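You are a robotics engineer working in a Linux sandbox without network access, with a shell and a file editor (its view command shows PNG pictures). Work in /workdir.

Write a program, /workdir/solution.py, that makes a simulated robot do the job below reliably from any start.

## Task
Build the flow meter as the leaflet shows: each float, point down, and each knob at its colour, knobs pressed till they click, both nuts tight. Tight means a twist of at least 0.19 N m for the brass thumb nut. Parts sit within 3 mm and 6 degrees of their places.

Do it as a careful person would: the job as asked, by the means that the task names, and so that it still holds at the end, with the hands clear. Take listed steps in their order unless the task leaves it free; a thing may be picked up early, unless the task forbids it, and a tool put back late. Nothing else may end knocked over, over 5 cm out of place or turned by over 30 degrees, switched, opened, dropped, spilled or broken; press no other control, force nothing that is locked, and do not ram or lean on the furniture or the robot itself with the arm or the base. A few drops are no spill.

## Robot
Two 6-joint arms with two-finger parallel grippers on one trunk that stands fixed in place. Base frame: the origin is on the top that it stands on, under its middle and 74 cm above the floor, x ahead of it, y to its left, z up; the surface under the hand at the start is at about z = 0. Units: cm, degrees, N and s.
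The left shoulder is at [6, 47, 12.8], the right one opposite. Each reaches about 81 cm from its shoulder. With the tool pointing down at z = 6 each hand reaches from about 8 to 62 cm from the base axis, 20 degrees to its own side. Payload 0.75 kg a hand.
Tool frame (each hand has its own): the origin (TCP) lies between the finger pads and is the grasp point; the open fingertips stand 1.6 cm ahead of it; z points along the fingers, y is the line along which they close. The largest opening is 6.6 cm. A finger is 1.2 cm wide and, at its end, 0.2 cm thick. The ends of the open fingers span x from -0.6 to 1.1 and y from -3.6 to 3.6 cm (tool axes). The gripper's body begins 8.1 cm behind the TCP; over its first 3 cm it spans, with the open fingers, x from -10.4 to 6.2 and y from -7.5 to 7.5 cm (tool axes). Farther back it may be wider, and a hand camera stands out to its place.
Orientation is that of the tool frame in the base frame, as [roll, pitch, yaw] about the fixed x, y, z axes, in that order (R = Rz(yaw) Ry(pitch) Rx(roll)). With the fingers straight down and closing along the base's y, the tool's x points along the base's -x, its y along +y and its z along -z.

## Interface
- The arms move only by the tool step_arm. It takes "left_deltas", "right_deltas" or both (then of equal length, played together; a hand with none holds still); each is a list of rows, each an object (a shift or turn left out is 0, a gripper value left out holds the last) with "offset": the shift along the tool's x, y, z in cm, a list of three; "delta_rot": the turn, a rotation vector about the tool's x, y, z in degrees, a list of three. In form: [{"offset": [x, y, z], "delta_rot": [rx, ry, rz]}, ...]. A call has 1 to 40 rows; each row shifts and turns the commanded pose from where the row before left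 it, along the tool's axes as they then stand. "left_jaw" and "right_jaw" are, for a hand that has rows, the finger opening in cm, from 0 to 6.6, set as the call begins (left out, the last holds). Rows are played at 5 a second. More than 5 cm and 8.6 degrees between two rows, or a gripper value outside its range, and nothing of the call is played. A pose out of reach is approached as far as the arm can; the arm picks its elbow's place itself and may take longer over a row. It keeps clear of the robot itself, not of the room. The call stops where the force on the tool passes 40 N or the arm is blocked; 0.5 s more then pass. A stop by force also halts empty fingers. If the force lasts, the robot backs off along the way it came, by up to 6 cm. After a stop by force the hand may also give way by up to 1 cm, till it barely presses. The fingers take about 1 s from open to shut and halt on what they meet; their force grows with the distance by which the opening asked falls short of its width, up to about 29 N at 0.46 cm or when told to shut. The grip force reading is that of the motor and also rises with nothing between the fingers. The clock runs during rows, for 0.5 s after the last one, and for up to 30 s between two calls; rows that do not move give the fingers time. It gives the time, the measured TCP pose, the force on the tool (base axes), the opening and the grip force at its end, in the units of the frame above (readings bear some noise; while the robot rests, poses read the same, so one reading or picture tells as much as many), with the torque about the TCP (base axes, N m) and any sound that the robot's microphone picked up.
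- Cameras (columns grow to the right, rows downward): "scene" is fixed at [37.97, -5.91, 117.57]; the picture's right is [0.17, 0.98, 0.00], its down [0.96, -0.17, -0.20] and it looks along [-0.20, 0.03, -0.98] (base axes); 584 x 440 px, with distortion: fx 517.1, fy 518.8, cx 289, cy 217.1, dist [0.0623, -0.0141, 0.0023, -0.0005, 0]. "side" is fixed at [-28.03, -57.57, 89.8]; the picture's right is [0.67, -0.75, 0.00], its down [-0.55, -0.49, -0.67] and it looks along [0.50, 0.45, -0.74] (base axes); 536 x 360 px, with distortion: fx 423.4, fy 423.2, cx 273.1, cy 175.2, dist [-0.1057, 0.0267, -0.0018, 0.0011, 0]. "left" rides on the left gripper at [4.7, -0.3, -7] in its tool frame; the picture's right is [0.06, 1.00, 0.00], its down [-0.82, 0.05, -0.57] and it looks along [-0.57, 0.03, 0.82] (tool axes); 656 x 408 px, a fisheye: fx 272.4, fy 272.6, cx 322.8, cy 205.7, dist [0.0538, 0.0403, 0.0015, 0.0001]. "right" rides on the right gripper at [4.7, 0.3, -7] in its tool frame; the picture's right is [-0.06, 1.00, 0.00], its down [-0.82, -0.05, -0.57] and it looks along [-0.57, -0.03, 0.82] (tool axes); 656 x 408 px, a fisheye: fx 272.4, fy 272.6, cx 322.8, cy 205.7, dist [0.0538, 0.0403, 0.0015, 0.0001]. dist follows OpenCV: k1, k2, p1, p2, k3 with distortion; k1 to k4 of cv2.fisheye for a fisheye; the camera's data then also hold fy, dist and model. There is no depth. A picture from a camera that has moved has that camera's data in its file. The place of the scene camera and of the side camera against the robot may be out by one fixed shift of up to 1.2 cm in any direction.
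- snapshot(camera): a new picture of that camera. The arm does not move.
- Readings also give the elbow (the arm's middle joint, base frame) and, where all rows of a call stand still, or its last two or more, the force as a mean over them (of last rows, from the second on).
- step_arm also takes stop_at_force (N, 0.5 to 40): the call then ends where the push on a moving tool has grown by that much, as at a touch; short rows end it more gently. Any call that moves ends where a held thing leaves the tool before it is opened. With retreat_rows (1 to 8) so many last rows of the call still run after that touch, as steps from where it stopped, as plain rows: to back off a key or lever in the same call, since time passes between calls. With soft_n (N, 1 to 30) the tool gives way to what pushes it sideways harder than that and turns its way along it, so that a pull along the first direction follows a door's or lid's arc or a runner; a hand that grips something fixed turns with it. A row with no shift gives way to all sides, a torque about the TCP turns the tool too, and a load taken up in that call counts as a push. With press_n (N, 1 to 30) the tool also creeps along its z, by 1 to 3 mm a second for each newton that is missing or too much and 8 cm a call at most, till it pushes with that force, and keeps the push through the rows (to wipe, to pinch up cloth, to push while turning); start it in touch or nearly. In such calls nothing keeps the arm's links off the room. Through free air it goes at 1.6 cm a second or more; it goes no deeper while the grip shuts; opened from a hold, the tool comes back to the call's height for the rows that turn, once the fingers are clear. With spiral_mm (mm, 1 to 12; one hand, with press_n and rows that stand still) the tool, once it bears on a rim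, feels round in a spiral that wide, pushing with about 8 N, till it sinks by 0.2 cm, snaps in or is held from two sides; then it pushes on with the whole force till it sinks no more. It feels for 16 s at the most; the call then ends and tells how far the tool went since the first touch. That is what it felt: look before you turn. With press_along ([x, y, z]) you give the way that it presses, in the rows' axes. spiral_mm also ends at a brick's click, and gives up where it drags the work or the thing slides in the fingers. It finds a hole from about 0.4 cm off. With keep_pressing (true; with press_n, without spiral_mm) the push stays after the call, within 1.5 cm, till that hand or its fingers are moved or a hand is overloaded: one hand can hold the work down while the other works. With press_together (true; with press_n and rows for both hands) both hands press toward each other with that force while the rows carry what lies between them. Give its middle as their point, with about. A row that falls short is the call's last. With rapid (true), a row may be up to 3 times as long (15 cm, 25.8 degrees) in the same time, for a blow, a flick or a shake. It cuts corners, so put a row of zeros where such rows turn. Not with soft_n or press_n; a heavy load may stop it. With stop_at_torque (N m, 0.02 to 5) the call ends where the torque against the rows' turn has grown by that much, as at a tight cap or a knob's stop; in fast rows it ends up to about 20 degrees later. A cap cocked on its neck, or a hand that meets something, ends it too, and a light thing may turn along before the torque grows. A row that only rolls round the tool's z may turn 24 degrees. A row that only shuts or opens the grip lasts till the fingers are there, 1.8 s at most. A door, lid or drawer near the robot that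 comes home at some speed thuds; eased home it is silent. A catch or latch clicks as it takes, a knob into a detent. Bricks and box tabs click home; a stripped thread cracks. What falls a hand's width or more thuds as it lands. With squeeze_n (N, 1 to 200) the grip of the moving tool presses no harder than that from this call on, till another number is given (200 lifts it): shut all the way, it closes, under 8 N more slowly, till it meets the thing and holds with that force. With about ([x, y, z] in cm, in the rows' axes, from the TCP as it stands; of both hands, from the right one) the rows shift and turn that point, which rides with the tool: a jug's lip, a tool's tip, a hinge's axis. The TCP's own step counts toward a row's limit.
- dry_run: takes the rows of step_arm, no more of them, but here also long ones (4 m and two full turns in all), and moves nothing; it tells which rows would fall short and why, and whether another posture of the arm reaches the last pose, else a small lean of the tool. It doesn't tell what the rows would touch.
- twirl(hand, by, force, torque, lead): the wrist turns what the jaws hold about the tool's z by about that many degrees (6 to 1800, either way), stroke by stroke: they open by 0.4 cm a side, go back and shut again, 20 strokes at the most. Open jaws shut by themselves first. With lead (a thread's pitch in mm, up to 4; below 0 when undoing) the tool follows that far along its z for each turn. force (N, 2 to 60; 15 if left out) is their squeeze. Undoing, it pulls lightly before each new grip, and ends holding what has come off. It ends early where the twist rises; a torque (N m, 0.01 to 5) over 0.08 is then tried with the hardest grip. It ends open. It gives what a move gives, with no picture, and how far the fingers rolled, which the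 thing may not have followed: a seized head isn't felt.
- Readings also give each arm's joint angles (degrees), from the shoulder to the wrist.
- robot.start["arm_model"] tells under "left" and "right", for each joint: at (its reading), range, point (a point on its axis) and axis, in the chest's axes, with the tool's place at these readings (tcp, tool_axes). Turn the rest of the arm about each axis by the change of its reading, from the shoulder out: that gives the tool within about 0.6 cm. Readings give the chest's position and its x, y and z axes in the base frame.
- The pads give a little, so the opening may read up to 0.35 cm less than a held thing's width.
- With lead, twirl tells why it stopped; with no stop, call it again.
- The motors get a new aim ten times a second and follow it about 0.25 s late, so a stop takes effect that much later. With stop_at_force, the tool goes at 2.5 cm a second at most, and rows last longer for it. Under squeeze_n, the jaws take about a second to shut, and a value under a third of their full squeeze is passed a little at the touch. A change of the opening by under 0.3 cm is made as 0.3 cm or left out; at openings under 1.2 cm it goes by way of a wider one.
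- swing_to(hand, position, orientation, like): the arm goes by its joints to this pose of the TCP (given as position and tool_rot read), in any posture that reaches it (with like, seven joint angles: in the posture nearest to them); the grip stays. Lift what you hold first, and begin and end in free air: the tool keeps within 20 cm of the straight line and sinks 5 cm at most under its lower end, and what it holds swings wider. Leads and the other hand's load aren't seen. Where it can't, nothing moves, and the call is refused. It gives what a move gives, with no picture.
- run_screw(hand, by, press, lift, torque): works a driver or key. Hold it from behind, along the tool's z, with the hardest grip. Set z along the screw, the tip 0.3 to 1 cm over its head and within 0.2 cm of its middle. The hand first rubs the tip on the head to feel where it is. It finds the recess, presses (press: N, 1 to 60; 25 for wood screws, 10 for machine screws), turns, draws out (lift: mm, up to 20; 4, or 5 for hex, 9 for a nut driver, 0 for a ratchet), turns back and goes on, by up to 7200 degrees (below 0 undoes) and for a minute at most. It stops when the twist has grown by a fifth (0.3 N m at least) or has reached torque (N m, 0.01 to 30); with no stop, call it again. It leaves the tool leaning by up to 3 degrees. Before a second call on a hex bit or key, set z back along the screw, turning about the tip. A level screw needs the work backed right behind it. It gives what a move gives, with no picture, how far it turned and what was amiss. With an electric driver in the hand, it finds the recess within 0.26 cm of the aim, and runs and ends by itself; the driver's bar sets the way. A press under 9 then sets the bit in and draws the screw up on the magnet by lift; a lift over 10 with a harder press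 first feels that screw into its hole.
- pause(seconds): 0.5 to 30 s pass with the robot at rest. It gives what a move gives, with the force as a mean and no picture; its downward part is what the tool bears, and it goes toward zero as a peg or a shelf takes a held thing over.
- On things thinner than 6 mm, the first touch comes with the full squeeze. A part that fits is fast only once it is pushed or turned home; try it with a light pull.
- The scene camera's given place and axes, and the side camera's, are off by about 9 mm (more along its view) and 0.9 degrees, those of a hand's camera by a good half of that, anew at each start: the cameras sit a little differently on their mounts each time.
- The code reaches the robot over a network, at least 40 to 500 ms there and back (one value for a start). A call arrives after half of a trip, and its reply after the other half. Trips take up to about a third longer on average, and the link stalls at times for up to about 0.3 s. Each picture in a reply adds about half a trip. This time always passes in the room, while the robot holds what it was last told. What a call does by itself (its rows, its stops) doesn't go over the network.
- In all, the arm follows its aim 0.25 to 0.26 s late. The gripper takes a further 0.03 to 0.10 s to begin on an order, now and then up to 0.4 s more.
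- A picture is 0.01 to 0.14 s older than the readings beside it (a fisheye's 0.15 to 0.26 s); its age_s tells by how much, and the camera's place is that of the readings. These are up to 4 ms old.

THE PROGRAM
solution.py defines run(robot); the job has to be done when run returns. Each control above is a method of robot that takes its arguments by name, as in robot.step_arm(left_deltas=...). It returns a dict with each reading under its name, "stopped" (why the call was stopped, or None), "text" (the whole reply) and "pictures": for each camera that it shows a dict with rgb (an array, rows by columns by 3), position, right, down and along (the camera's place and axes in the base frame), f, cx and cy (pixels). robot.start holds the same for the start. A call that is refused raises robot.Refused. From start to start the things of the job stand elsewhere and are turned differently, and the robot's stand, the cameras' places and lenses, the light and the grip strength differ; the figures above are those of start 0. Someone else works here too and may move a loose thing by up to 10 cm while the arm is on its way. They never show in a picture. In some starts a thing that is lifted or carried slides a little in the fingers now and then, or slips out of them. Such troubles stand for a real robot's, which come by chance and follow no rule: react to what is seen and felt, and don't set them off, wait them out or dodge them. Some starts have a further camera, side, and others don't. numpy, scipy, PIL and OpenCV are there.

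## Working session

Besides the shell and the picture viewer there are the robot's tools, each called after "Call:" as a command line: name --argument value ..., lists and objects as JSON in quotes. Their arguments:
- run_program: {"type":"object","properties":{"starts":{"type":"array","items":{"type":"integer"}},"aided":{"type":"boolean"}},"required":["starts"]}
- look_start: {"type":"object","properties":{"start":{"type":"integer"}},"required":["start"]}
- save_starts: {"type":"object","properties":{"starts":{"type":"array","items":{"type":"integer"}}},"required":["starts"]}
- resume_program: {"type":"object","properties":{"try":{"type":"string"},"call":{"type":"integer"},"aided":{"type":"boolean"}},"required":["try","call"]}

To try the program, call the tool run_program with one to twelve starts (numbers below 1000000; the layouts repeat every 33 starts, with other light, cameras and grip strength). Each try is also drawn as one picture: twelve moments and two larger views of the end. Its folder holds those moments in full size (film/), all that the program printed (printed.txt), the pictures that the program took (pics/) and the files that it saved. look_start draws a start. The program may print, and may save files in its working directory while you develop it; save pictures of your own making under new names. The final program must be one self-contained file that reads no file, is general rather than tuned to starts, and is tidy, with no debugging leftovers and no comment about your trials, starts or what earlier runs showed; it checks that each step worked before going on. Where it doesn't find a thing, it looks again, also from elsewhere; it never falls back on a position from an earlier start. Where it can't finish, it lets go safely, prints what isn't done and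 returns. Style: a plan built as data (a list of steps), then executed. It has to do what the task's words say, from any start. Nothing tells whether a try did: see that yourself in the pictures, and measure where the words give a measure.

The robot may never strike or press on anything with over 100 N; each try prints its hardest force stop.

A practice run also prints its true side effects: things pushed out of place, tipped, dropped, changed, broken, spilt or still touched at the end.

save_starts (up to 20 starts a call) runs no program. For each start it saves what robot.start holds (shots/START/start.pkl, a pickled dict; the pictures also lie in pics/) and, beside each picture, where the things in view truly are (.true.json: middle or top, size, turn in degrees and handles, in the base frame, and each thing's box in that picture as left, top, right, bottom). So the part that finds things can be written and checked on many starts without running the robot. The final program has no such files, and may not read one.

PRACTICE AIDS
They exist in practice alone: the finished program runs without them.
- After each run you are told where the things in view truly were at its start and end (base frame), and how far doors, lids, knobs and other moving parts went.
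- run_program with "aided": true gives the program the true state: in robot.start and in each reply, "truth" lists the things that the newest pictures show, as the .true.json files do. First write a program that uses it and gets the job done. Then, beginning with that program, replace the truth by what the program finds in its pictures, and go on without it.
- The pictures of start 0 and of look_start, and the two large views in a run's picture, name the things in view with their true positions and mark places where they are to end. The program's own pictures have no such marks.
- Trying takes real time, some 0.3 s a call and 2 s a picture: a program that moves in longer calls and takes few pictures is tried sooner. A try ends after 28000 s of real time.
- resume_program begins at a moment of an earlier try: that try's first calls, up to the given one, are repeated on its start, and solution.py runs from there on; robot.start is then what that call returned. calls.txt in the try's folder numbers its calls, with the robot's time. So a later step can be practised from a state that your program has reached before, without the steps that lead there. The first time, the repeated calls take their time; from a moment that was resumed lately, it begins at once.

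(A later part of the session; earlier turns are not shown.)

Call:
resume_program --try "016_start0" --call 667 --aided true

```text
start 0: the program ran to its end; ended at 1585 s after 103 calls; force stops 0; side effects: none; picture: runs/017_start0/film.png
truly, at the start (base frame, cm): flow tube middle [42.6, 31.1, 5.1], turned -87.0 degrees; red float middle [37.0, 25.4, 2.6], turned -87.0 degrees; outlet stopper middle [44.4, -9.7, 2.3], turned -124.0 degrees; flow tube middle [42.8, 25.6, 5.1], turned -87.0 degrees; yellow float middle [29.6, 16.3, 1.1], turned 28.0 degrees; outlet stopper middle [38.6, 0.1, 2.3], turned 101.0 degrees; flow tube middle [43.1, 20.1, 5.1], turned -87.0 degrees; blue float middle [28.8, 37.0, 1.1], turned -122.0 degrees; outlet stopper middle [23.2, -2.4, 2.3], turned 104.0 degrees; spacer sleeve middle [41.0, -19.9, 4.9], turned -109.0 degrees; spacer sleeve middle [35.4, -36.6, 4.9], turned -109.0 degrees; backing plate middle [41.8, -29.5, 5.3], turned -109.0 degrees; head bar middle [9.6, -15.2, 0.8], turned 134.0 degrees; red valve knob middle [10.0, 13.8, 0.9], turned 45.0 degrees; yellow valve knob middle [37.6, 42.5, 0.9], turned -62.0 degrees; blue valve knob middle [20.6, 31.7, 0.9], turned 165.0 degrees
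truly, at the end (base frame, cm): flow tube middle [32.0, 0.0, 6.5], turned -120.0 degrees; red float middle [31.9, 4.6, 3.1], turned -88.0 degrees; outlet stopper middle [32.0, 4.6, 12.4], turned -109.0 degrees; flow tube middle [32.0, 4.6, 6.5], turned -120.0 degrees; yellow float middle [31.9, 0.1, 3.1], turned 12.0 degrees; outlet stopper middle [32.0, -4.6, 12.4], turned -170.0 degrees; flow tube middle [32.0, -4.6, 6.5], turned -111.0 degrees; blue float middle [32.1, -4.6, 3.1], turned -167.0 degrees; outlet stopper middle [32.0, 0.0, 12.4], turned 149.0 degrees; spacer sleeve middle [32.0, 8.6, 7.7], turned -95.0 degrees; backing plate middle [33.8, 0.0, 7.1], turned -90.0 degrees; head bar middle [32.0, 0.0, 12.7], turned 90.0 degrees; red valve knob middle [27.8, 4.6, 3.8], turned 45.0 degrees; yellow valve knob middle [27.8, 0.0, 3.8], turned -136.0 degrees; blue valve knob middle [27.8, -4.6, 3.8], turned 138.0 degrees; brass thumb nut middle [32.0, -8.6, 14.2], turned 18.0 degrees
resumed (np.float64(0.25), '/workdir/runs/016_start0/state_982.1.pkl')
[('head bar', [32.0, 0.0, 12.7])]
nut right
  in [ 0.07 -0.02  0.89 -0.25 -0.27] F [6.2, 10.9, 1.4] 1.85 
[state call 701 t 1034]
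  nut 0.57/49 [-0.05 -0.03 -0.08 -0.01  0.03 -0.  ]
  twirl [0.13 0.23 1.24] [  1.25   0.65 164.92] ['time_s: 1125.4', 'fingers rolled: 273.0', 'strokes: 5'] 6.6 [0.05, -0.01, 0.06]
  nut 0.70 [-0.03  8.59 14.06]
  twirl [0.04 0.7  2.47] [-0.99  0.22 59.89] ['time_s: 1192.5', 'fingers rolled: 0.0', 'strokes: 2', 'stopped: the twist at the wrist rose to the torque asked for'] 6.55 [0.07, 0.01, -0.07]
  nut 0.66 [ 0.02  8.49 14.13]
  twirl [0.23 1.23 2.47] [-1.43  0.93 59.48] ['time_s: 1195.9', 'fingers rolled: 0.0', 'strokes: 0', 'stopped: the grip shut on nothing'] 3.35 [-0.04, -0.07, -0.06]
  nut 0.50 [ 0.05  8.61 14.19]
  twirl [0.38 2.76 2.46] [-1.77  1.13 58.29] ['time_s: 1199.5', 'fingers rolled: 0.0', 'strokes: 0', 'stopped: the jaws are shut, and hold nothing'] 0.0 [-0.05, -0.05, -0.05]
  nut 0.53 [ 0.05  8.61 14.19]
  twirl [0.39 2.76 2.47] [-1.77  1.13 58.29] ['time_s: 1203.0', 'fingers rolled: 0.0', 'strokes: 0', 'stopped: the jaws are shut, and hold nothing'] 0.0 [-0.01, -0.01, -0.03]
  nut 0.51 [ 0.05  8.61 14.18]
nut right
  in [ 0.04 -0.03  0.86  0.05 -0.18] F [1.2, 4.2, 3.1] 1.86 
[state call 747 t 1244]
  nut 0.68/58 [-0.09 -0.02 -0.07  0.01  0.01 -0.  ]
  twirl [-0.18  0.02 -0.5 ] [  0.14   0.68 149.43] ['time_s: 1321.9', 'fingers rolled: 331.0', 'strokes: 8'] 3.03 [-0.07, -0.03, 0.05]
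  nut 0.72 [ 0.07 -8.59 14.04]
  twirl [-0.1  -0.01  0.13] [  0.66   0.12 147.4 ] ['time_s: 1390.1', 'fingers rolled: 601.0', 'strokes: 8'] 3.01 [0.07, -0.04, 0.06]
  nut 0.67 [ 0.1  -8.64 13.84]
  twirl [-0.07 -0.01  0.26] [  1.73   0.29 157.33] ['time_s: 1463.3', 'fingers rolled: 550.0', 'strokes: 9'] 3.06 [-0.02, -0.03, 0.1]
  nut 0.72 [ 0.07 -8.62 13.69]
  twirl [-0.12  0.03  0.19] [ 0.72  1.28 28.59] ['time_s: 1507.0', 'fingers rolled: 218.0', 'strokes: 5', 'stopped: it turns too hard, or the strokes slip, at about 0.18 N m'] 3.06 [-0.09, -0.04, -0.05]
  nut 0.77 [ 0.06 -8.53 13.58]
  twirl [-0.04 -0.03  0.52] [  3.72  -0.35 171.62] ['time_s: 1581.1', 'fingers rolled: 253.0', 'strokes: 5'] 6.57 [0.09, 0.0, 0.05]
  nut 0.79 [ 0.06 -8.66 13.55]
```

```bash
cd /workdir && ls && wc -l src/*.py && cat build.py
```

```text
__pycache__
build.py
core.py
devlib.py
lib0.py
lib1.py
pics
runs
shots
solution.py
src
start0
tmp
  108 src/10_geometry.py
  181 src/20_arm.py
   91 src/25_view.py
  152 src/30_space.py
  152 src/35_shapes.py
   60 src/40_models.py
  130 src/45_fit.py
  145 src/50_search.py
   67 src/52_finder.py
   70 src/55_calibration.py
   66 src/60_bench.py
   96 src/65_survey.py
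   77 src/70_grips.py
  190 src/80_skills.py
   25 src/90_plan.py
 1610 total
import glob,sys
src=''.join(open(f).read() for f in sorted(glob.glob('/workdir/src/*.py')))
open('/workdir/core.py','w').write(src)
if 'final' in sys.argv: open('/workdir/solution.py','w').write(src)
```

```bash
cd /workdir && cat src/10_geometry.py src/20_arm.py src/25_view.py
```

```text
"""Builds the flow meter of the leaflet with two arms and their hand cameras.

Lengths are in cm and angles in degrees. A pose is a 4 x 4 matrix in the base
frame. Every part has its origin in the middle of its foot and its z up.
"""
import copy
import itertools
from dataclasses import dataclass, field
from functools import cached_property

import cv2
import numpy as np
from scipy import ndimage
from scipy.sparse.csgraph import dijkstra
from scipy.spatial.transform import Rotation


class Trouble(Exception):
    """A step did not go as it should; the message tells how."""


# ---------------------------------------------------------------- geometry

X, Y, Z = np.eye(3)
norm = np.linalg.norm


def unit(v):
    return v / (norm(v, axis=-1, keepdims=True) + 1e-12)


def turn(axis, degrees=1.0):
    """Rotation matrices about an axis, or of a rotation vector."""
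    v = np.radians(np.asarray(degrees, float)[..., None] * axis)
    return Rotation.from_rotvec(v.reshape(-1, 3)).as_matrix().reshape(v.shape[:-1] + (3, 3))


def turn_of(R):
    """The rotation vectors of rotation matrices."""
    return np.degrees(Rotation.from_matrix(R.reshape(-1, 3, 3)).as_rotvec()).reshape(R.shape[:-1])


def pose(place=(0, 0, 0), R=np.eye(3)):
    place = np.asarray(place, float)
    M = np.zeros(np.broadcast_shapes(place.shape[:-1], R.shape[:-2]) + (4, 4))
    M[..., :3, :3], M[..., :3, 3], M[..., 3, 3] = R, place, 1
    return M


def inverse(M):
    R = np.swapaxes(M[..., :3, :3], -1, -2)
    return pose(-(R @ M[..., :3, 3:])[..., 0], R)


def apply(M, points):
    """Points (n x 3, or one) carried by one pose or by a stack of poses."""
    points = np.asarray(points, float)
    if points.ndim == 1:
        return M[..., :3, :3] @ points + M[..., :3, 3]
    return points @ np.swapaxes(M[..., :3, :3], -1, -2) + M[..., None, :3, 3]


def twist(six):
    """The pose of a shift and a rotation vector."""
    six = np.asarray(six, float)
    return pose(six[..., :3], turn(six[..., 3:]))


def twist_of(M):
    return np.concatenate([M[..., :3, 3], turn_of(M[..., :3, :3])], -1)


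def flat(x, y, z, yaw=0.0):
    """The pose of something that stands upright."""
    return pose((x, y, z), turn(Z, yaw))


def yaw_of(M):
    return np.degrees(np.arctan2(M[..., 1, 0], M[..., 0, 0]))


def tilt_of(M):
    return np.degrees(np.arccos(np.clip(M[..., 2, 2], -1, 1)))


def shifted(M, by):
    return pose(by) @ M


def between(A, B, parts):
    """Poses on the straight way from A to B, at these parts of it."""
    parts = np.asarray(parts, float)
    R = A[:3, :3] @ turn(turn_of(A[:3, :3].T @ B[:3, :3]), parts)
    return pose(A[:3, 3] + parts[:, None] * (B[:3, 3] - A[:3, 3]), R)


def downward(yaw, lean=0.0):
    """Tool axes with the fingers down, leaning toward the yaw's direction by lean."""
    return turn(Z, yaw) @ turn(Y, 180 - np.asarray(lean, float))


def grid(*axes):
    """All combinations of the values, as one array for each axis."""
    return [a.ravel() for a in np.meshgrid(*axes, indexing="ij")]


def log(text):
    print(text)


# ---------------------------------------------------------------- the arms

UPPER_ARM, FOREARM, HAND = np.array([6.0, 0.0, 30.0]), 30.0, 20.0
JOINT_LOW = np.array([-165, -95, 22, -110, 14, -170.0])
JOINT_HIGH = np.array([165, 66, 165, 110, 122, 170.0])
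SLACK = np.array([0.2, 0.5, 0.3, 0.12, 0.17, 0.22])  # how far friction holds each joint behind its aim
STIFFNESS = np.array([43, 265, 227, 10.4, 37, 10.4])  # N m for each radian
WIDE_OPEN = 6.6


class Arm:
    """One arm with its gripper and camera.

    The joints' readings are off by constant offsets, and the shoulder is not
    quite where it is said to be; the calibration finds both. joints and pose
    are the corrected ones, and so are all goals.
    """

    def __init__(self, robot, side):
        self.robot, self.side = robot, side
        start = robot.start
        self.shoulder = np.add(start["arm_model"][side]["point"][1], start["chest position"])
        self.outward = np.sign(self.shoulder[1])
        self.offsets, self.misplaced, self.sag = np.zeros(6), pose(), np.zeros(6)
        self.read(start)
        self.given_mount = inverse(self.reading) @ camera_pose(start["pictures"][side])
        self.mount, self.seen_mount = self.given_mount, None
        self.command = self.reading
        self.jaw = self.opening
        self.load = None

    def links(self, q):
        """The elbow's and the wrist's places and the tool's pose at these joint angles."""
        q = np.moveaxis(np.asarray(q, float), -1, 0)
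        upper = turn(Z, q[0]) @ turn(Y, q[1])
        fore = upper @ turn(Y, q[2] - 90)
        tool = fore @ turn(X, q[3]) @ turn(Y, q[4]) @ turn(X, q[5]) @ turn(Y, 90)
        elbow = self.shoulder + upper @ UPPER_ARM
        wrist = elbow + FOREARM * fore[..., 0]
        tool = pose(wrist + HAND * tool[..., 2], tool)
        return apply(self.misplaced, elbow), apply(self.misplaced, wrist), self.misplaced @ tool

    def tool_at(self, q):
        return self.links(q)[2]

    def joints_for(self, tool):
        """Joint angles, elbow up, for tool poses; NaN where the arm is too short."""
        tool = inverse(self.misplaced) @ tool
        x, y, z = np.moveaxis(tool[..., :3, 3] - HAND * tool[..., :3, 2] - self.shoulder, -1, 0)
        far, upper = np.sqrt(x * x + y * y + z * z), norm(UPPER_ARM)
        short = far > upper + FOREARM - 0.05
        at_shoulder = np.arccos(np.clip((upper**2 + far**2 - FOREARM**2) / (2 * upper * far), -1, 1))
        at_elbow = np.arccos(np.clip((upper**2 + FOREARM**2 - far**2) / (2 * upper * FOREARM), -1, 1))
        crank = np.arctan2(UPPER_ARM[0], UPPER_ARM[2])
        a, b, c = np.degrees([np.arctan2(y, x), np.arctan2(np.hypot(x, y), z) - at_shoulder - crank,
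                              np.pi - at_elbow + crank])
        M = np.swapaxes(turn(Z, a) @ turn(Y, b + c - 90), -1, -2) @ tool[..., :3, :3] @ turn(Y, -90)
        d, e, f = np.degrees([np.arctan2(M[..., 1, 0], -M[..., 2, 0]), np.arccos(np.clip(M[..., 0, 0], -1, 1)),
                              np.arctan2(M[..., 0, 1], M[..., 0, 2])])
        return np.where(short[..., None], np.nan, np.stack([a, b, c, d, e, f], -1))

    def leeway(self, q):
        """How far joint angles are from the nearest end of their range; below 0 out of reach."""
        return np.nan_to_num(np.minimum(q - JOINT_LOW, JOINT_HIGH - q).min(-1), nan=-99)

    def read(self, reply):
        side = self.side
        R = Rotation.from_euler("xyz", reply[side + "_tool_rot"], degrees=True).as_matrix()
        self.reading = pose(reply[side + "_position"], R)
        self.opening = reply[side + "_grip_width"]
        self.reply = reply

    def corrected(self, reading):
        """The true joint angles at a pose as the robot reads it."""
        return self.joints_for(self.misplaced @ reading) + self.offsets

    def as_read(self, q):
        return inverse(self.misplaced) @ self.tool_at(np.asarray(q) - self.offsets)

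    @property
    def joints(self):
        return self.corrected(self.reading)

    @property
    def pose(self):
        return self.tool_at(self.joints)

    def divide(self, path, step, angle, eased=False):
        """The path from its first set of joint angles on, in legs of at most this step and angle."""
        legs = []
        for a, b in zip(path, path[1:]):
            poses = self.tool_at(np.linspace(a, b, 7))
            moves = 6 * twist_of(inverse(poses[:-1]) @ poses[1:])
            count = max(norm(moves[:, :3], axis=1).max() / step, norm(moves[:, 3:], axis=1).max() / angle,
                        np.abs(b - a).max() / angle)
            parts = np.linspace(0, 1, int(1.5 * count + 3 if eased else count + 2))[1:, None]
            legs += list(a + (b - a) * (parts**2 * (3 - 2 * parts) if eased else parts))
        return np.array(legs)

    def rows(self, poses):
        poses = np.concatenate([[self.command], poses])
        steps = np.round(twist_of(inverse(poses[:-1]) @ poses[1:]), 6)
        return {self.side + "_deltas": [{"offset": s[:3].tolist(), "delta_rot": s[3:].tolist()} for s in steps]}

    def can_reach(self, path):
        """Whether the robot itself finds that the arm can take these joint angles in turn."""
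        return "fall short" not in self.robot.dry_run(**self.rows(self.as_read(path)))["text"]

    def play(self, aims, jaw=None, **options):
        """Sends a row or more for each set of joint angles. Only a call with options may end early."""
        goals = self.as_read(self.divide([self.corrected(self.command), *aims], 4.5, 8.0))
        settings = dict(options)
        if jaw is not None:
            self.jaw = settings[self.side + "_jaw"] = float(np.clip(jaw, 0, WIDE_OPEN))
        for first in range(0, len(goals), 40):
            self.read(self.robot.step_arm(**self.rows(goals[first:first + 40]), **settings))
            why = self.reply["stopped"] or ("out of reach" if "out of reach" in self.reply["text"] else None)
            self.command = self.reading if why else goals[:first + 40][-1]
            if why and options:
                return why
            if why:
                raise Trouble(f"the {self.side} arm stopped: {why}")
        return None

    def follow(self, path, jaw=None, eased=False, learn=0.7):
        """Moves through joint angles, aiming beyond them by what each joint sags and sticks."""
        path = self.divide([self.joints, *path], 3.5, 6.5, eased)
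        heading = np.clip(np.diff(path, axis=0, prepend=[self.joints]) / 0.05, -1, 1)
        self.play(path + self.sag + SLACK * heading, jaw)
        self.sag = np.clip(self.sag + learn * np.abs(heading[-1]) * (path[-1] - self.joints), -2, 2)

    def slide(self, goal, step=0.8, **options):
        """Moves the tool on a straight line to a pose."""
        count = int(norm(goal[:3, 3] - self.pose[:3, 3]) / step) + 1
        path = self.joints_for(between(self.pose, goal, np.linspace(0, 1, count + 1)[1:]))
        if not np.isfinite(path).all():
            raise Trouble(f"the {self.side} arm is too short")
        self.follow(path, **options)

    def settle(self, goal, tolerance, point=(0, 0, 1), tries=8):
        """Brings a point of the tool level with and over its place at the goal.

        Each try backs off a little and comes down again, so that friction
        holds every joint from the side from which it goes on.
        """
        q, lower = self.joints_for(np.array([goal, shifted(goal, -0.5 * Z)]))
        if not np.isfinite(q).all():
            raise Trouble(f"the {self.side} arm is too short")
        down = np.where(lower - q < -0.01, -1, 1)
        back = q - down * [0.3, 0.6, 0.7, 0.4, 0.5, 0.4]
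        for count in range(tries):
            miss = apply(self.pose, point) - apply(goal, point)
            if norm(miss * [1, 1, 0.5]) < tolerance * (1 + 0.1 * count):
                return
            self.follow([back, q - 0.2 * down, q], learn=0.6)

    def push(self, force, point, sink=0.0):
        """Aims each joint beyond its angle by as much as makes a point of the tool bear with a force (N)."""
        q = self.joints
        levers = (apply(self.tool_at(q + 0.01 * np.eye(6)), point) - apply(self.pose, point)) / np.radians(0.01)
        beyond = np.degrees(0.01 * levers @ force / STIFFNESS)
        lower = np.nan_to_num(self.joints_for(shifted(self.pose, -sink * Z)) - q)
        beyond += lower + SLACK * np.clip((beyond + lower) / 0.2, -1, 1)
        self.play(np.linspace(self.corrected(self.command), q + self.sag + beyond, 4)[1:])

    @property
    def heard(self):
        return "heard:" in self.reply["text"]

    def grip(self, jaw, **options):
        self.play([self.corrected(self.command)], jaw, **options)

    def rest(self, seconds=0.5):
        self.read(self.robot.pause(seconds=seconds))


def camera_pose(picture):
    axes = np.array([picture["right"], picture["down"], picture["along"]], float).T
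    return pose(picture["position"], Rotation.from_matrix(axes).as_matrix())


# ---------------------------------------------------------------- pictures

class View:
    """One picture, with the arm that carried the camera, if any."""

    def __init__(self, picture, arm=None):
        self.lens, self.arm = picture, arm
        self.rgb = picture["rgb"]
        self.given, self.known = camera_pose(picture), (None, None)
        if arm:
            self.read_joints, self.opening = arm.joints - arm.offsets, arm.opening

    @cached_property
    def grain(self):
        """The covariance of the colours' slope from pixel to pixel where the picture is plain."""
        image = cv2.blur(cv2.GaussianBlur(self.rgb.astype(np.float32), (0, 0), 0.65), (1, 3))
        slopes = np.gradient(image, axis=1)[::3, ::3][self.rgb[::3, ::3, 1] > 60]
        size = norm(slopes, axis=1)
        return np.cov(slopes[size < 2.5 * np.median(size)].T)

    @cached_property
    def blurred(self):
        return cv2.GaussianBlur(self.rgb, (0, 0), 1.0)

    @property
    def tool(self):
        if self.known[0] is not self.arm.offsets:
            self.known = self.arm.offsets, self.arm.tool_at(self.read_joints + self.arm.offsets)
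        return self.known[1]

    @property
    def camera(self):
        return self.tool @ self.arm.mount if self.arm else self.given

    def pixels(self, points):
        """Where points, given in the camera's frame, lie in the picture."""
        x, y, z = np.moveaxis(points, -1, 0)
        k = [float(value) for value in self.lens["dist"]]
        if self.lens["model"] == "fisheye":
            r = np.hypot(x, y) + 1e-9
            t = np.minimum(np.arctan2(r, z), 1.7)
            scale = t * (1 + t * t * (k[0] + t * t * (k[1] + t * t * (k[2] + t * t * k[3])))) / r
            a, b = x * scale, y * scale
        else:
            x, y = np.clip(x / np.maximum(z, 1e-3), -1.2, 1.2), np.clip(y / np.maximum(z, 1e-3), -1.2, 1.2)
            r2 = x * x + y * y
            scale = np.polyval([k[4], k[1], k[0], 1], r2)
            a = x * scale + 2 * k[2] * x * y + k[3] * (r2 + 2 * x * x)
            b = y * scale + 2 * k[3] * x * y + k[2] * (r2 + 2 * y * y)
        return np.stack([self.lens["f"] * a + self.lens["cx"], self.lens["fy"] * b + self.lens["cy"]], -1)

    def project(self, points):
        return self.pixels(apply(inverse(self.camera), points))

    def within(self, uv, border=4):
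        """Whether pixels lie in the picture and, for a fisheye, in its lit circle."""
        height, width = self.rgb.shape[:2]
        u, v = np.moveaxis(uv, -1, 0)
        inside = (u > border) & (u < width - 1 - border) & (v > border) & (v < height - 1 - border)
        if self.lens["model"] == "fisheye":
            inside &= np.hypot(u - self.lens["cx"], v - self.lens["cy"]) < 1.12 * self.lens["f"]
        return inside

    def behind_fingers(self, points, margin):
        """Whether the arm's own fingers hide points given in the camera's frame."""
        far = norm(points, axis=-1, keepdims=True)
        steps = np.minimum(np.arange(2.0, 13.0, 0.2), far - 0.15)
        x, y, z = np.moveaxis(apply(self.arm.mount, (points / far)[..., None, :] * steps[..., None]), -1, 0)
        low, high, inner, outer = finger_section(z)
        y = np.abs(y) - self.opening / 2
        return ((z < FINGERTIP + margin) & (x > low - margin) & (x < high + margin)
                & (y > inner - margin) & (y < outer + margin)).any(-1)


def nearest_views(views, point, count):
    """The views that show a point largest and most centrally."""
    def drawback(view):
        ray = apply(inverse(view.camera), point)
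        blocked = not view.within(view.pixels(ray), 12) or view.behind_fingers(ray[None], 0.1)[0]
        return norm(ray) * (2 - unit(ray)[2]) + 100 * blocked

    return sorted(views, key=drawback)[:count]


def sample(image, uv, how=cv2.INTER_LINEAR):
    """The image's values at pixels of any shape."""
    rows = uv.astype(np.float32).reshape(-1, uv.shape[-2], 2)
    values = cv2.remap(image, rows, None, how, borderMode=cv2.BORDER_REPLICATE)
    return values.reshape(uv.shape[:-1] + image.shape[2:])
```

```bash
cd /workdir && cat src/30_space.py src/35_shapes.py src/40_models.py
```

```text
# ---------------------------------------------------------------- free space

def block(x0, x1, y0, y1, z0, z1, corner=0.0):
    """A solid as its middle, its half sizes and the radius of its upright corners."""
    return [(x0 + x1) / 2, (y0 + y1) / 2, (z0 + z1) / 2, (x1 - x0) / 2, (y1 - y0) / 2, (z1 - z0) / 2, corner]


def post(x, y, radius, z0, z1):
    return block(x - radius, x + radius, y - radius, y + radius, z0, z1, radius)


class Solids:
    """Solids at their poses, given as pairs of a pose and a list of solids."""

    def __init__(self, groups):
        listed = [(where, solid) for where, solids in groups for solid in solids]
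        sizes = np.array([solid for _, solid in listed], np.float32).reshape(-1, 7)
        frames = np.array([where for where, _ in listed]).reshape(-1, 4, 4) @ pose(sizes[:, :3])
        self.into, self.half, self.corner = inverse(frames).astype(np.float32), sizes[:, 3:6], sizes[:, 6]
        extent = (np.abs(frames[:, :3, :3]) @ self.half[..., None])[..., 0]
        self.low, self.high = frames[:, :3, 3] - extent, frames[:, :3, 3] + extent

    def distance(self, points, limit):
        """From each point to the nearest solid: below 0 inside one, and the limit at most."""
        P = np.ascontiguousarray(points.reshape(-1, 3).T, np.float32)
        nearest = np.full(P.shape[1], limit, np.float32)
        near = ((self.low - limit < P.max(1)) & (self.high + limit > P.min(1))).all(1)
        for k in np.flatnonzero(near):
            x, y, z = np.abs(self.into[k, :3, :3] @ P + self.into[k, :3, 3:]) - self.half[k, :, None]
            side = outside(x + self.corner[k], y + self.corner[k]) - self.corner[k]
            np.minimum(nearest, outside(side, z), out=nearest)
        return nearest.reshape(points.shape[:-1])


def outside(a, b):
    return np.sqrt(np.maximum(a, 0)**2 + np.maximum(b, 0)**2) + np.minimum(np.maximum(a, b), 0)


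FINGERTIP = 1.6


def finger_section(z):
    """A finger at this z of the tool: its ends in x, and how far its two faces lie outside the opening."""
    back = FINGERTIP - z
    return (np.maximum(-0.12 - 0.365 * back, -2.7), np.minimum(0.86 + 0.21 * back, 2.4),
            0.1 * back, np.minimum(0.23 + 0.41 * back, 2.9))


def finger_balls():
    balls = []
    for z in (1.47, 1.2, 0.85, 0.4, -0.15, -0.8, -1.6, -2.6, -3.8, -5.2, -6.8):
        low, high, inner, outer = finger_section(z)
        low, radius = min(low, -0.6), (outer - inner) / 2
        count = int(np.clip(np.ceil((high - low) / radius / 2), 2, 5))
        balls += [(x, inner + radius, z, radius) for x in np.linspace(low + radius, high - radius, count)]
    return np.array(balls)


FINGER_BALLS = finger_balls()
BODY_BALLS = np.array(
    [(x, y, -9.9, 2.0) for x in (-2.3, 0.8) for y in (-6, -3, 0, 3, 6)]
    + [(4.7, y, -8.4, 2.0) for y in (-0.8, 0.8)]
    + [(x, y, z, 2.4) for x, z in ((-5.5, -12.5), (-8.8, -11.3), (-9.0, -14)) for y in (-1.2, 1.2)]
    + [(0, 0, z, 3.8) for z in (-13.5, -17, -20.5)])

COARSE_HAND = np.array([(0, 0, -2, 4.5), (0, -4, -9, 4.5), (0, 4, -9, 4.5), (-7, 0, -12, 4.5), (0, 0, -17, 4.5)])


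def hand_balls(opening):
    """Balls (x, y, z, radius) in the tool's frame that fill the gripper."""
    finger = FINGER_BALLS + [0, opening / 2, 0, 0]
    return np.vstack([finger, finger * [1, -1, 1, 1], BODY_BALLS])


def filling(shape, where):
    """Balls that fill a thing at this pose."""
    balls = []
    for solid in np.array(shape.solids):
        radius = max(solid[3:6].min(), min(solid[3:5].min(), 1.2), 0.5)
        spans = np.maximum(solid[3:6] - 0.7 * radius, 0) * (solid[3:6] > 1.01 * radius)
        steps = grid(*(np.linspace(-span, span, int(np.ceil(1.1 * span / max(radius, 0.9))) + 1) for span in spans))
        balls += [(*apply(where, solid[:3] + step), radius) for step in zip(*steps)]
    return np.array(balls)


def arm_balls(arm, q, balls):
    """The middles and radii of the tool's balls, and of some along the arm, at these joint angles."""
    elbow, wrist, tool = arm.links(q)
    along = np.array([0.0, 0.2, 0.4, 0.6, 0.8])[:, None]
    forearm = elbow[..., None, :] + along * (wrist - elbow)[..., None, :]
    middles = np.concatenate([apply(tool, balls[:, :3]), forearm], -2)
    return middles, np.append(balls[:, 3], [5.0, 4.5, 4.0, 3.5, 3.5])


class Space:
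    """The room that one arm has among solids, with these balls riding on its tool."""

    WEIGHTS = np.array([1.0, 1.0, 0.7, 0.4, 0.45, 0.25])

    def __init__(self, arm, solids, balls):
        self.arm, self.solids, self.balls = arm, solids, balls

    def clearance(self, q):
        """The smallest gap at each set of joint angles, up to 3 cm; far below 0 out of reach."""
        q = np.asarray(q)
        gaps = np.full(q.shape[:-1], -9.0)
        valid = np.isfinite(q).all(-1)
        if valid.any():
            middles, radii = arm_balls(self.arm, q[valid], self.balls)
            gaps[valid] = np.minimum((self.solids.distance(middles, 8.0) - radii).min(-1), 3.0)
        return gaps

    def route(self, start, goal, margin=1.8):
        """Joint angles that lead from start to goal with this gap, or with less near ends that have less."""
        ends, end_gaps = self.arm.tool_at([start, goal])[:, :3, 3], self.clearance([start, goal])

        def surplus(q):
            away = norm(self.arm.tool_at(q)[:, None, :3, 3] - ends, axis=-1)
            return self.clearance(q) - np.minimum((end_gaps - 0.2 + 0.15 * away).min(-1), margin)

        def passable(a, b):
            return surplus(np.linspace(a, b, int(norm((b - a) * self.WEIGHTS) / 1.0) + 2)).min() >= 0

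        if passable(start, goal):
            return [goal]
        chance = np.random.default_rng(0)
        level = self.arm.tool_at(np.linspace(start, goal, 5))
        raised = self.arm.joints_for(np.vstack([shifted(level, rise * Z) for rise in (2, 4, 7, 10, 14)]))
        for spread, count in ((0, 0), (8, 300), (16, 300), (30, 500)):
            along = np.clip(chance.uniform(-0.2, 1.2, (count, 1)), 0, 1)
            nodes = np.vstack([raised, start + along * (goal - start) + chance.normal(0, spread, (count, 6))])
            nodes = nodes[self.arm.leeway(nodes) > 0]
            nodes = np.vstack([start, goal, nodes[surplus(nodes) > 0.3][:110]])
            lengths = norm((nodes[:, None] - nodes) * self.WEIGHTS, axis=-1) + 3
            free = set()
            for _ in range(250):
                came_from = dijkstra(lengths, indices=1, return_predecessors=True)[1]
                if came_from[0] < 0:
                    break
                way = [0]
                while way[-1] != 1:
                    way.append(came_from[way[-1]])
                for a, b in zip(way, way[1:]):
                    if (a, b) not in free and not passable(nodes[a], nodes[b]):
                        lengths[a, b] = lengths[b, a] = 0
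                        break
                    free.add((a, b))
                else:
                    return list(nodes[way[1:]])
        raise Trouble(f"the {self.arm.side} arm finds no free way")


# ---------------------------------------------------------------- the things

# Weights of red, green and blue whose sum is higher inside an edge than outside; ANY takes any contrast.
ANY = np.zeros(3)
BRIGHT = np.array([0.3, 0.4, 0.3])
GREY = np.array([0.8, -1.4, 0.6])
PAINTS = {"red": np.array([1, -0.7, -0.3]), "yellow": np.array([0.5, 0.5, -1]), "blue": np.array([-0.8, -0.2, 1])}


def ring(x, y, z, radius, paint, count=20):
    """Samples of an edge, in rows of point, tangent, outward direction and paint."""
    out = turn(Z, (np.arange(count) + 0.5) * 360 / count) @ X
    return np.hstack([(x, y, z) + radius * out, np.cross(Z, out), out, np.tile(paint, (count, 1))])


def line(a, b, outward, paint, count):
    along = np.subtract(b, a)
    points = a + along * (np.arange(count)[:, None] + 0.5) / count
    return np.hstack([points, np.tile([*unit(along), *outward, *paint], (count, 1))])


def rectangle(x0, x1, y0, y1, z, paint, corner=0.3, spacing=0.7):
    across, along = int((x1 - x0) / spacing) + 1, int((y1 - y0) / spacing) + 1
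    return np.vstack(
        [line((x, y0 + corner, z), (x, y1 - corner, z), s * X, paint, along) for x, s in ((x0, -1), (x1, 1))]
        + [line((x0 + corner, y, z), (x1 - corner, y, z), s * Y, paint, across) for y, s in ((y0, -1), (y1, 1))])


@dataclass(eq=False)
class Shape:
    """What a thing fills, and the edges that show it.

    A part also has a paint that sets its outline off, a tint by which it is
    searched for, and holds: the points at which the pads may take it. A
    turned part has a profile of (z, radius) points; the others are blocks.
    """
    name: str
    solids: list
    edges: np.ndarray = field(default_factory=lambda: np.zeros((0, 12)))
    paint: np.ndarray = None
    tint: str = None
    holds: tuple = ()
    profile: np.ndarray = None

    @property
    def height(self):
        return max(solid[2] + solid[5] for solid in self.solids)

    @property
    def width(self):
        return 2 * max(solid[3] for solid in self.solids)

    @property
    def is_round(self):
        return self.profile is not None

    @property
    def middle(self):
        return self.height / 2 * Z

    @cached_property
    def lying(self):
        """The poses in which the part can rest on its side, with its middle over the origin."""
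        z, r = self.profile.T if self.is_round else ((0, self.height), (self.width / 2,) * 2)
        corners = np.float32([*zip(z, r), *zip(z, np.negative(r))])
        hull = cv2.convexHull(corners)[:, 0]
        poses = []
        for a, b in zip(hull, np.roll(hull, -1, 0)):
            axial, radial = unit(b - a)[::-1] * [1, -1]
            if norm(b - a) > 0.8 and radial > 0.5:
                R = turn(Y, np.degrees(np.arccos(-axial)))
                poses.append(pose(-(R @ self.middle) * [1, 1, 0] + (axial * a[0] + radial * a[1]) * Z, R))
        return poses

    def outline(self, eye):
        """The edge samples that face an eye at this point of the thing's frame."""
        edges = self.edges[~hidden(Solids([(pose(), self.solids)]), self.edges[:, :3], eye, -0.04)]
        if self.paint is None:
            return edges
        if not self.is_round:
            return np.vstack([edges, self.block_silhouette(eye)])
        rim = self.silhouette(eye)
        beside = rim[:, :3] + 0.08 * rim[:, 6:9]
        ray = beside[:, None] + unit(beside - eye)[:, None] * np.arange(-5, 5, 0.1)[:, None]
        radius = np.interp(ray[..., 2], *self.profile.T, left=-1, right=-1)
        return np.vstack([edges, rim[~(norm(ray[..., :2], axis=-1) < radius).any(1)]])

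    def block_silhouette(self, eye):
        middle, half, axes = np.array(self.solids[0][:3]), np.array(self.solids[0][3:6]), np.eye(3)
        rows = []
        for a, b in itertools.combinations(range(3), 2):
            along = max(half[3 - a - b] - 0.4, 0.05) * axes[3 - a - b]
            for s, t in itertools.product((1, -1), repeat=2):
                if (s * (eye - middle)[a] > half[a]) != (t * (eye - middle)[b] > half[b]):
                    out = s * axes[a] + t * axes[b]
                    corner = middle + half * out
                    rows.append(line(corner - along, corner + along, out, self.paint, int(4 * along.max()) + 1))
        return np.vstack(rows)

    def silhouette(self, eye):
        z, r = np.vstack([(self.profile[0, 0], 0), self.profile, (self.profile[-1, 0], 0)]).T
        normals = unit(np.stack([np.diff(z), -np.diff(r)], -1))
        bearing, far = np.degrees(np.arctan2(eye[1], eye[0])), np.hypot(*eye[:2]) + 1e-6
        rows = []
        for k, (radial, axial) in enumerate(normals):
            cosine = (r[k] - axial * (eye[2] - z[k]) / max(radial, 1e-9)) / far
            if radial > 0.1 and abs(cosine) < 1:
                for side in (1, -1):
                    out = turn(Z, bearing + side * np.degrees(np.arccos(cosine))) @ X
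                    rows.append(line(r[k] * out + z[k] * Z, r[k + 1] * out + z[k + 1] * Z, radial * out + axial * Z,
                                     self.paint, int(3.5 * (z[k + 1] - z[k]) ** 0.8) + 1))
            if k:
                corner = ring(0, 0, z[k], r[k], self.paint, int(10 + 22 * r[k]))
                faces = [n[0] * corner[:, 6:9] + n[1] * Z for n in normals[k - 1:k + 1]]
                facing = [(face * (eye - corner[:, :3])).sum(1) for face in faces]
                corner[:, 6:9] = unit(faces[0] * np.abs(facing[1])[:, None] + faces[1] * np.abs(facing[0])[:, None])
                rows.append(corner[facing[0] * facing[1] < 0])
        return np.vstack(rows)


def hidden(solids, points, eye, margin):
    """Whether solids, grown by the margin, stand between the points and the eye."""
    if not len(points):
        return np.zeros(0, bool)
    steps = np.append(np.arange(0.3 + 3 * max(margin, 0), 6, 0.25), np.arange(6, 22, 0.45))
    ray = eye - points
    steps = np.minimum(steps, norm(ray, axis=1, keepdims=True))
    return (solids.distance(points[:, None] + unit(ray)[:, None] * steps[..., None], 1.0) < margin).any(1)


def turned(name, profile, paint, tint, hold, edges=()):
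    walls = zip(profile, profile[1:])
    solids = [post(0, 0, max(r0, r1), z0, z1) for (z0, r0), (z1, r1) in walls if z1 > z0]
    edges = np.vstack([np.zeros((0, 12)), *edges])
    return Shape(name, solids, edges, paint, tint, ((0, 0, hold),), np.array(profile, float))


@dataclass(eq=False)
class Thing:
    shape: Shape
    pose: np.ndarray
    state: str = "fixed"  # or, of a part: racked, loose, held, placed

    @property
    def middle(self):
        return apply(self.pose, self.shape.middle)


def solids_of(things):
    return Solids([(thing.pose, thing.shape.solids) for thing in things])


COLOUR_Y = {"red": 4.6, "yellow": 0.0, "blue": -4.6}
DECK, KNOB_DECK, KNOB_X, SLOT_X, ROD_Y, ROD_TOP = 3.5, 2.515, -4.2, 1.73, 8.6, 15.05
WHITE = GREY + BRIGHT

METER = Shape(
    "meter",
    [block(-6.7, 3.4, -11.85, 11.85, 0, 0.6), block(-2, 2.8, -9.8, 9.8, 0, DECK), block(-6.2, -2, -7.2, 7.2, 0, KNOB_DECK)]
    + [post(KNOB_X, y, 0.3, KNOB_DECK, DECK + 0.5) for y in COLOUR_Y.values()]
    + [block(2.8, 5.0, y - 0.4, y + 0.4, 1.3, 2.5) for y in COLOUR_Y.values()]
    + [post(0, y, 0.3, DECK, ROD_TOP) for y in (ROD_Y, -ROD_Y)],
    np.vstack(
        [ring(KNOB_X, y, KNOB_DECK, radius, side * PAINTS[colour])
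         for colour, y in COLOUR_Y.items() for radius, side in ((1.482, 1), (1.093, -1))]
        + [ring(0, y, DECK, 1.421, PAINTS[colour]) for colour, y in COLOUR_Y.items()]
        + [rectangle(-2, 2.805, -9.778, 9.778, DECK, BRIGHT),
           line((-6.183, -6.8, KNOB_DECK), (-6.183, 6.8, KNOB_DECK), -X, BRIGHT, 20)]
        + [line((-5.9, s * 7.16, KNOB_DECK), (-2.6, s * 7.16, KNOB_DECK), s * Y, BRIGHT, 6) for s in (1, -1)]))
METER_BLOCKS = Shape("meter without its foot plate", METER.solids[1:])

FINGERS = Shape("open fingers", [], np.vstack([
    line(np.multiply(a, mirror), np.multiply(b, mirror), np.multiply(outward, mirror), -BRIGHT, count)
    for mirror in ((1, 1, 1), (1, -1, 1)) for a, b, outward, count in (
        ((0.70, 3.293, 1.5), (0.01, 3.290, 1.5), (0, -1, 0.3), 8),
        ((0.926, 3.658, 1.2), (1.544, 4.906, -1.8), (1, 0.3, 0.3), 18),
        ((-0.218, 3.321, 1.2), (-1.933, 3.800, -3.5), (-0.3, -1, 0), 18))]))

LEAFLET = Shape("leaflet", [block(0.55 * z - 0.2, 18, -21.4, 21.4, z, z + 3) for z in range(0, 27, 3)])

TUBE_RACK = Shape("tube rack", [block(-7.8, 2.2, -8.2, 8.2, 0, 2.4, 0.6)], np.vstack(
    [rectangle(-7.81, 2.21, -8.21, 8.21, 2.4, WHITE, 0.8)]
    + [ring(-5.8, y, 2.4, 0.685, -BRIGHT, 14) for y in (5.5, 0, -5.5)]))
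SLEEVE_RACK = Shape("sleeve rack", [block(-5, 5, -10.4, 10.4, 0, 2.2, 0.6)], np.vstack(
    [rectangle(-5.01, 5.01, -10.42, 10.42, 2.2, WHITE, 0.8)]
    + [ring(-3.22, y, 2.2, 0.7, -BRIGHT, 14) for y in (4.4, 0, -4.4)]))

KNOBS = {colour: turned(colour + " knob", [(0, 1), (1.66, 1), (1.8, 0.86)], paint, colour, 1.1)
         for colour, paint in PAINTS.items()}
FLOATS = {colour: turned(colour + " float", [(0, 0.24), (0.55, 0.65), (2.2, 0.65)], paint, colour, 1.85)
          for colour, paint in PAINTS.items()}
STOPPER = turned("stopper", [(0, 0.67), (0.85, 0.67), (0.85, 1.15), (1.72, 1.15), (1.72, 0.41), (3.7, 0.42), (4.6, 0.33)],
                 WHITE, "light", 1.4)
NUT = turned("nut", [(0, 0.57), (0.45, 0.57), (0.45, 0.97), (1.4, 0.97)], PAINTS["yellow"], "yellow", 1.0,
             [ring(0, 0, 1.4, 0.32, -BRIGHT, 16), ring(0, 0, 1.4, 0.97, PAINTS["yellow"], 30)])
SLEEVE = turned("sleeve", [(0, 0.65), (8.5, 0.65)], ANY, "light", 7.2, [ring(0, 0, 8.5, 0.31, -BRIGHT, 12)])
TUBE = turned("tube", [(0, 1), (9, 1)], ANY, "light", 7.6)
PLATE = Shape("backing plate", [block(-0.2, 0.2, -7, 7, 0, 9.4)], paint=ANY, tint="light",
              holds=((0, 2.3, 8.5), (0, -2.3, 8.5)))
BAR = Shape("head bar", [block(-2.2, 2.2, -9.8, 9.8, 0, 1.6)],
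            np.vstack([ring(0, y, 1.6, 0.54, -BRIGHT, 12) for y in COLOUR_Y.values()]
                      + [ring(0, y, 1.6, 0.37, -BRIGHT, 10) for y in (ROD_Y, -ROD_Y)]),
            -BRIGHT, "dark", ((0, 0, 1.0),))

# What the racks always hold, and the holes in which a small part may stand.
RACKED = {TUBE_RACK: [(TUBE, flat(0, y, 0.6)) for y in (5.5, 0, -5.5)],
          SLEEVE_RACK: [(SLEEVE, flat(0, y, 0.65)) for y in (8.8, -8.8)] + [(PLATE, flat(3.8, 0, 0.6))]}
HOLES = {TUBE_RACK: [(shape, flat(-5.8, y, 1.5)) for y in (5.5, 0, -5.5) for shape in FLOATS.values()],
         SLEEVE_RACK: [(STOPPER, flat(-3.2, y, 1.35)) for y in (4.4, 0, -4.4)]}
LOOSE = [*KNOBS.values(), *FLOATS.values(), STOPPER, STOPPER, STOPPER, NUT, NUT]
```

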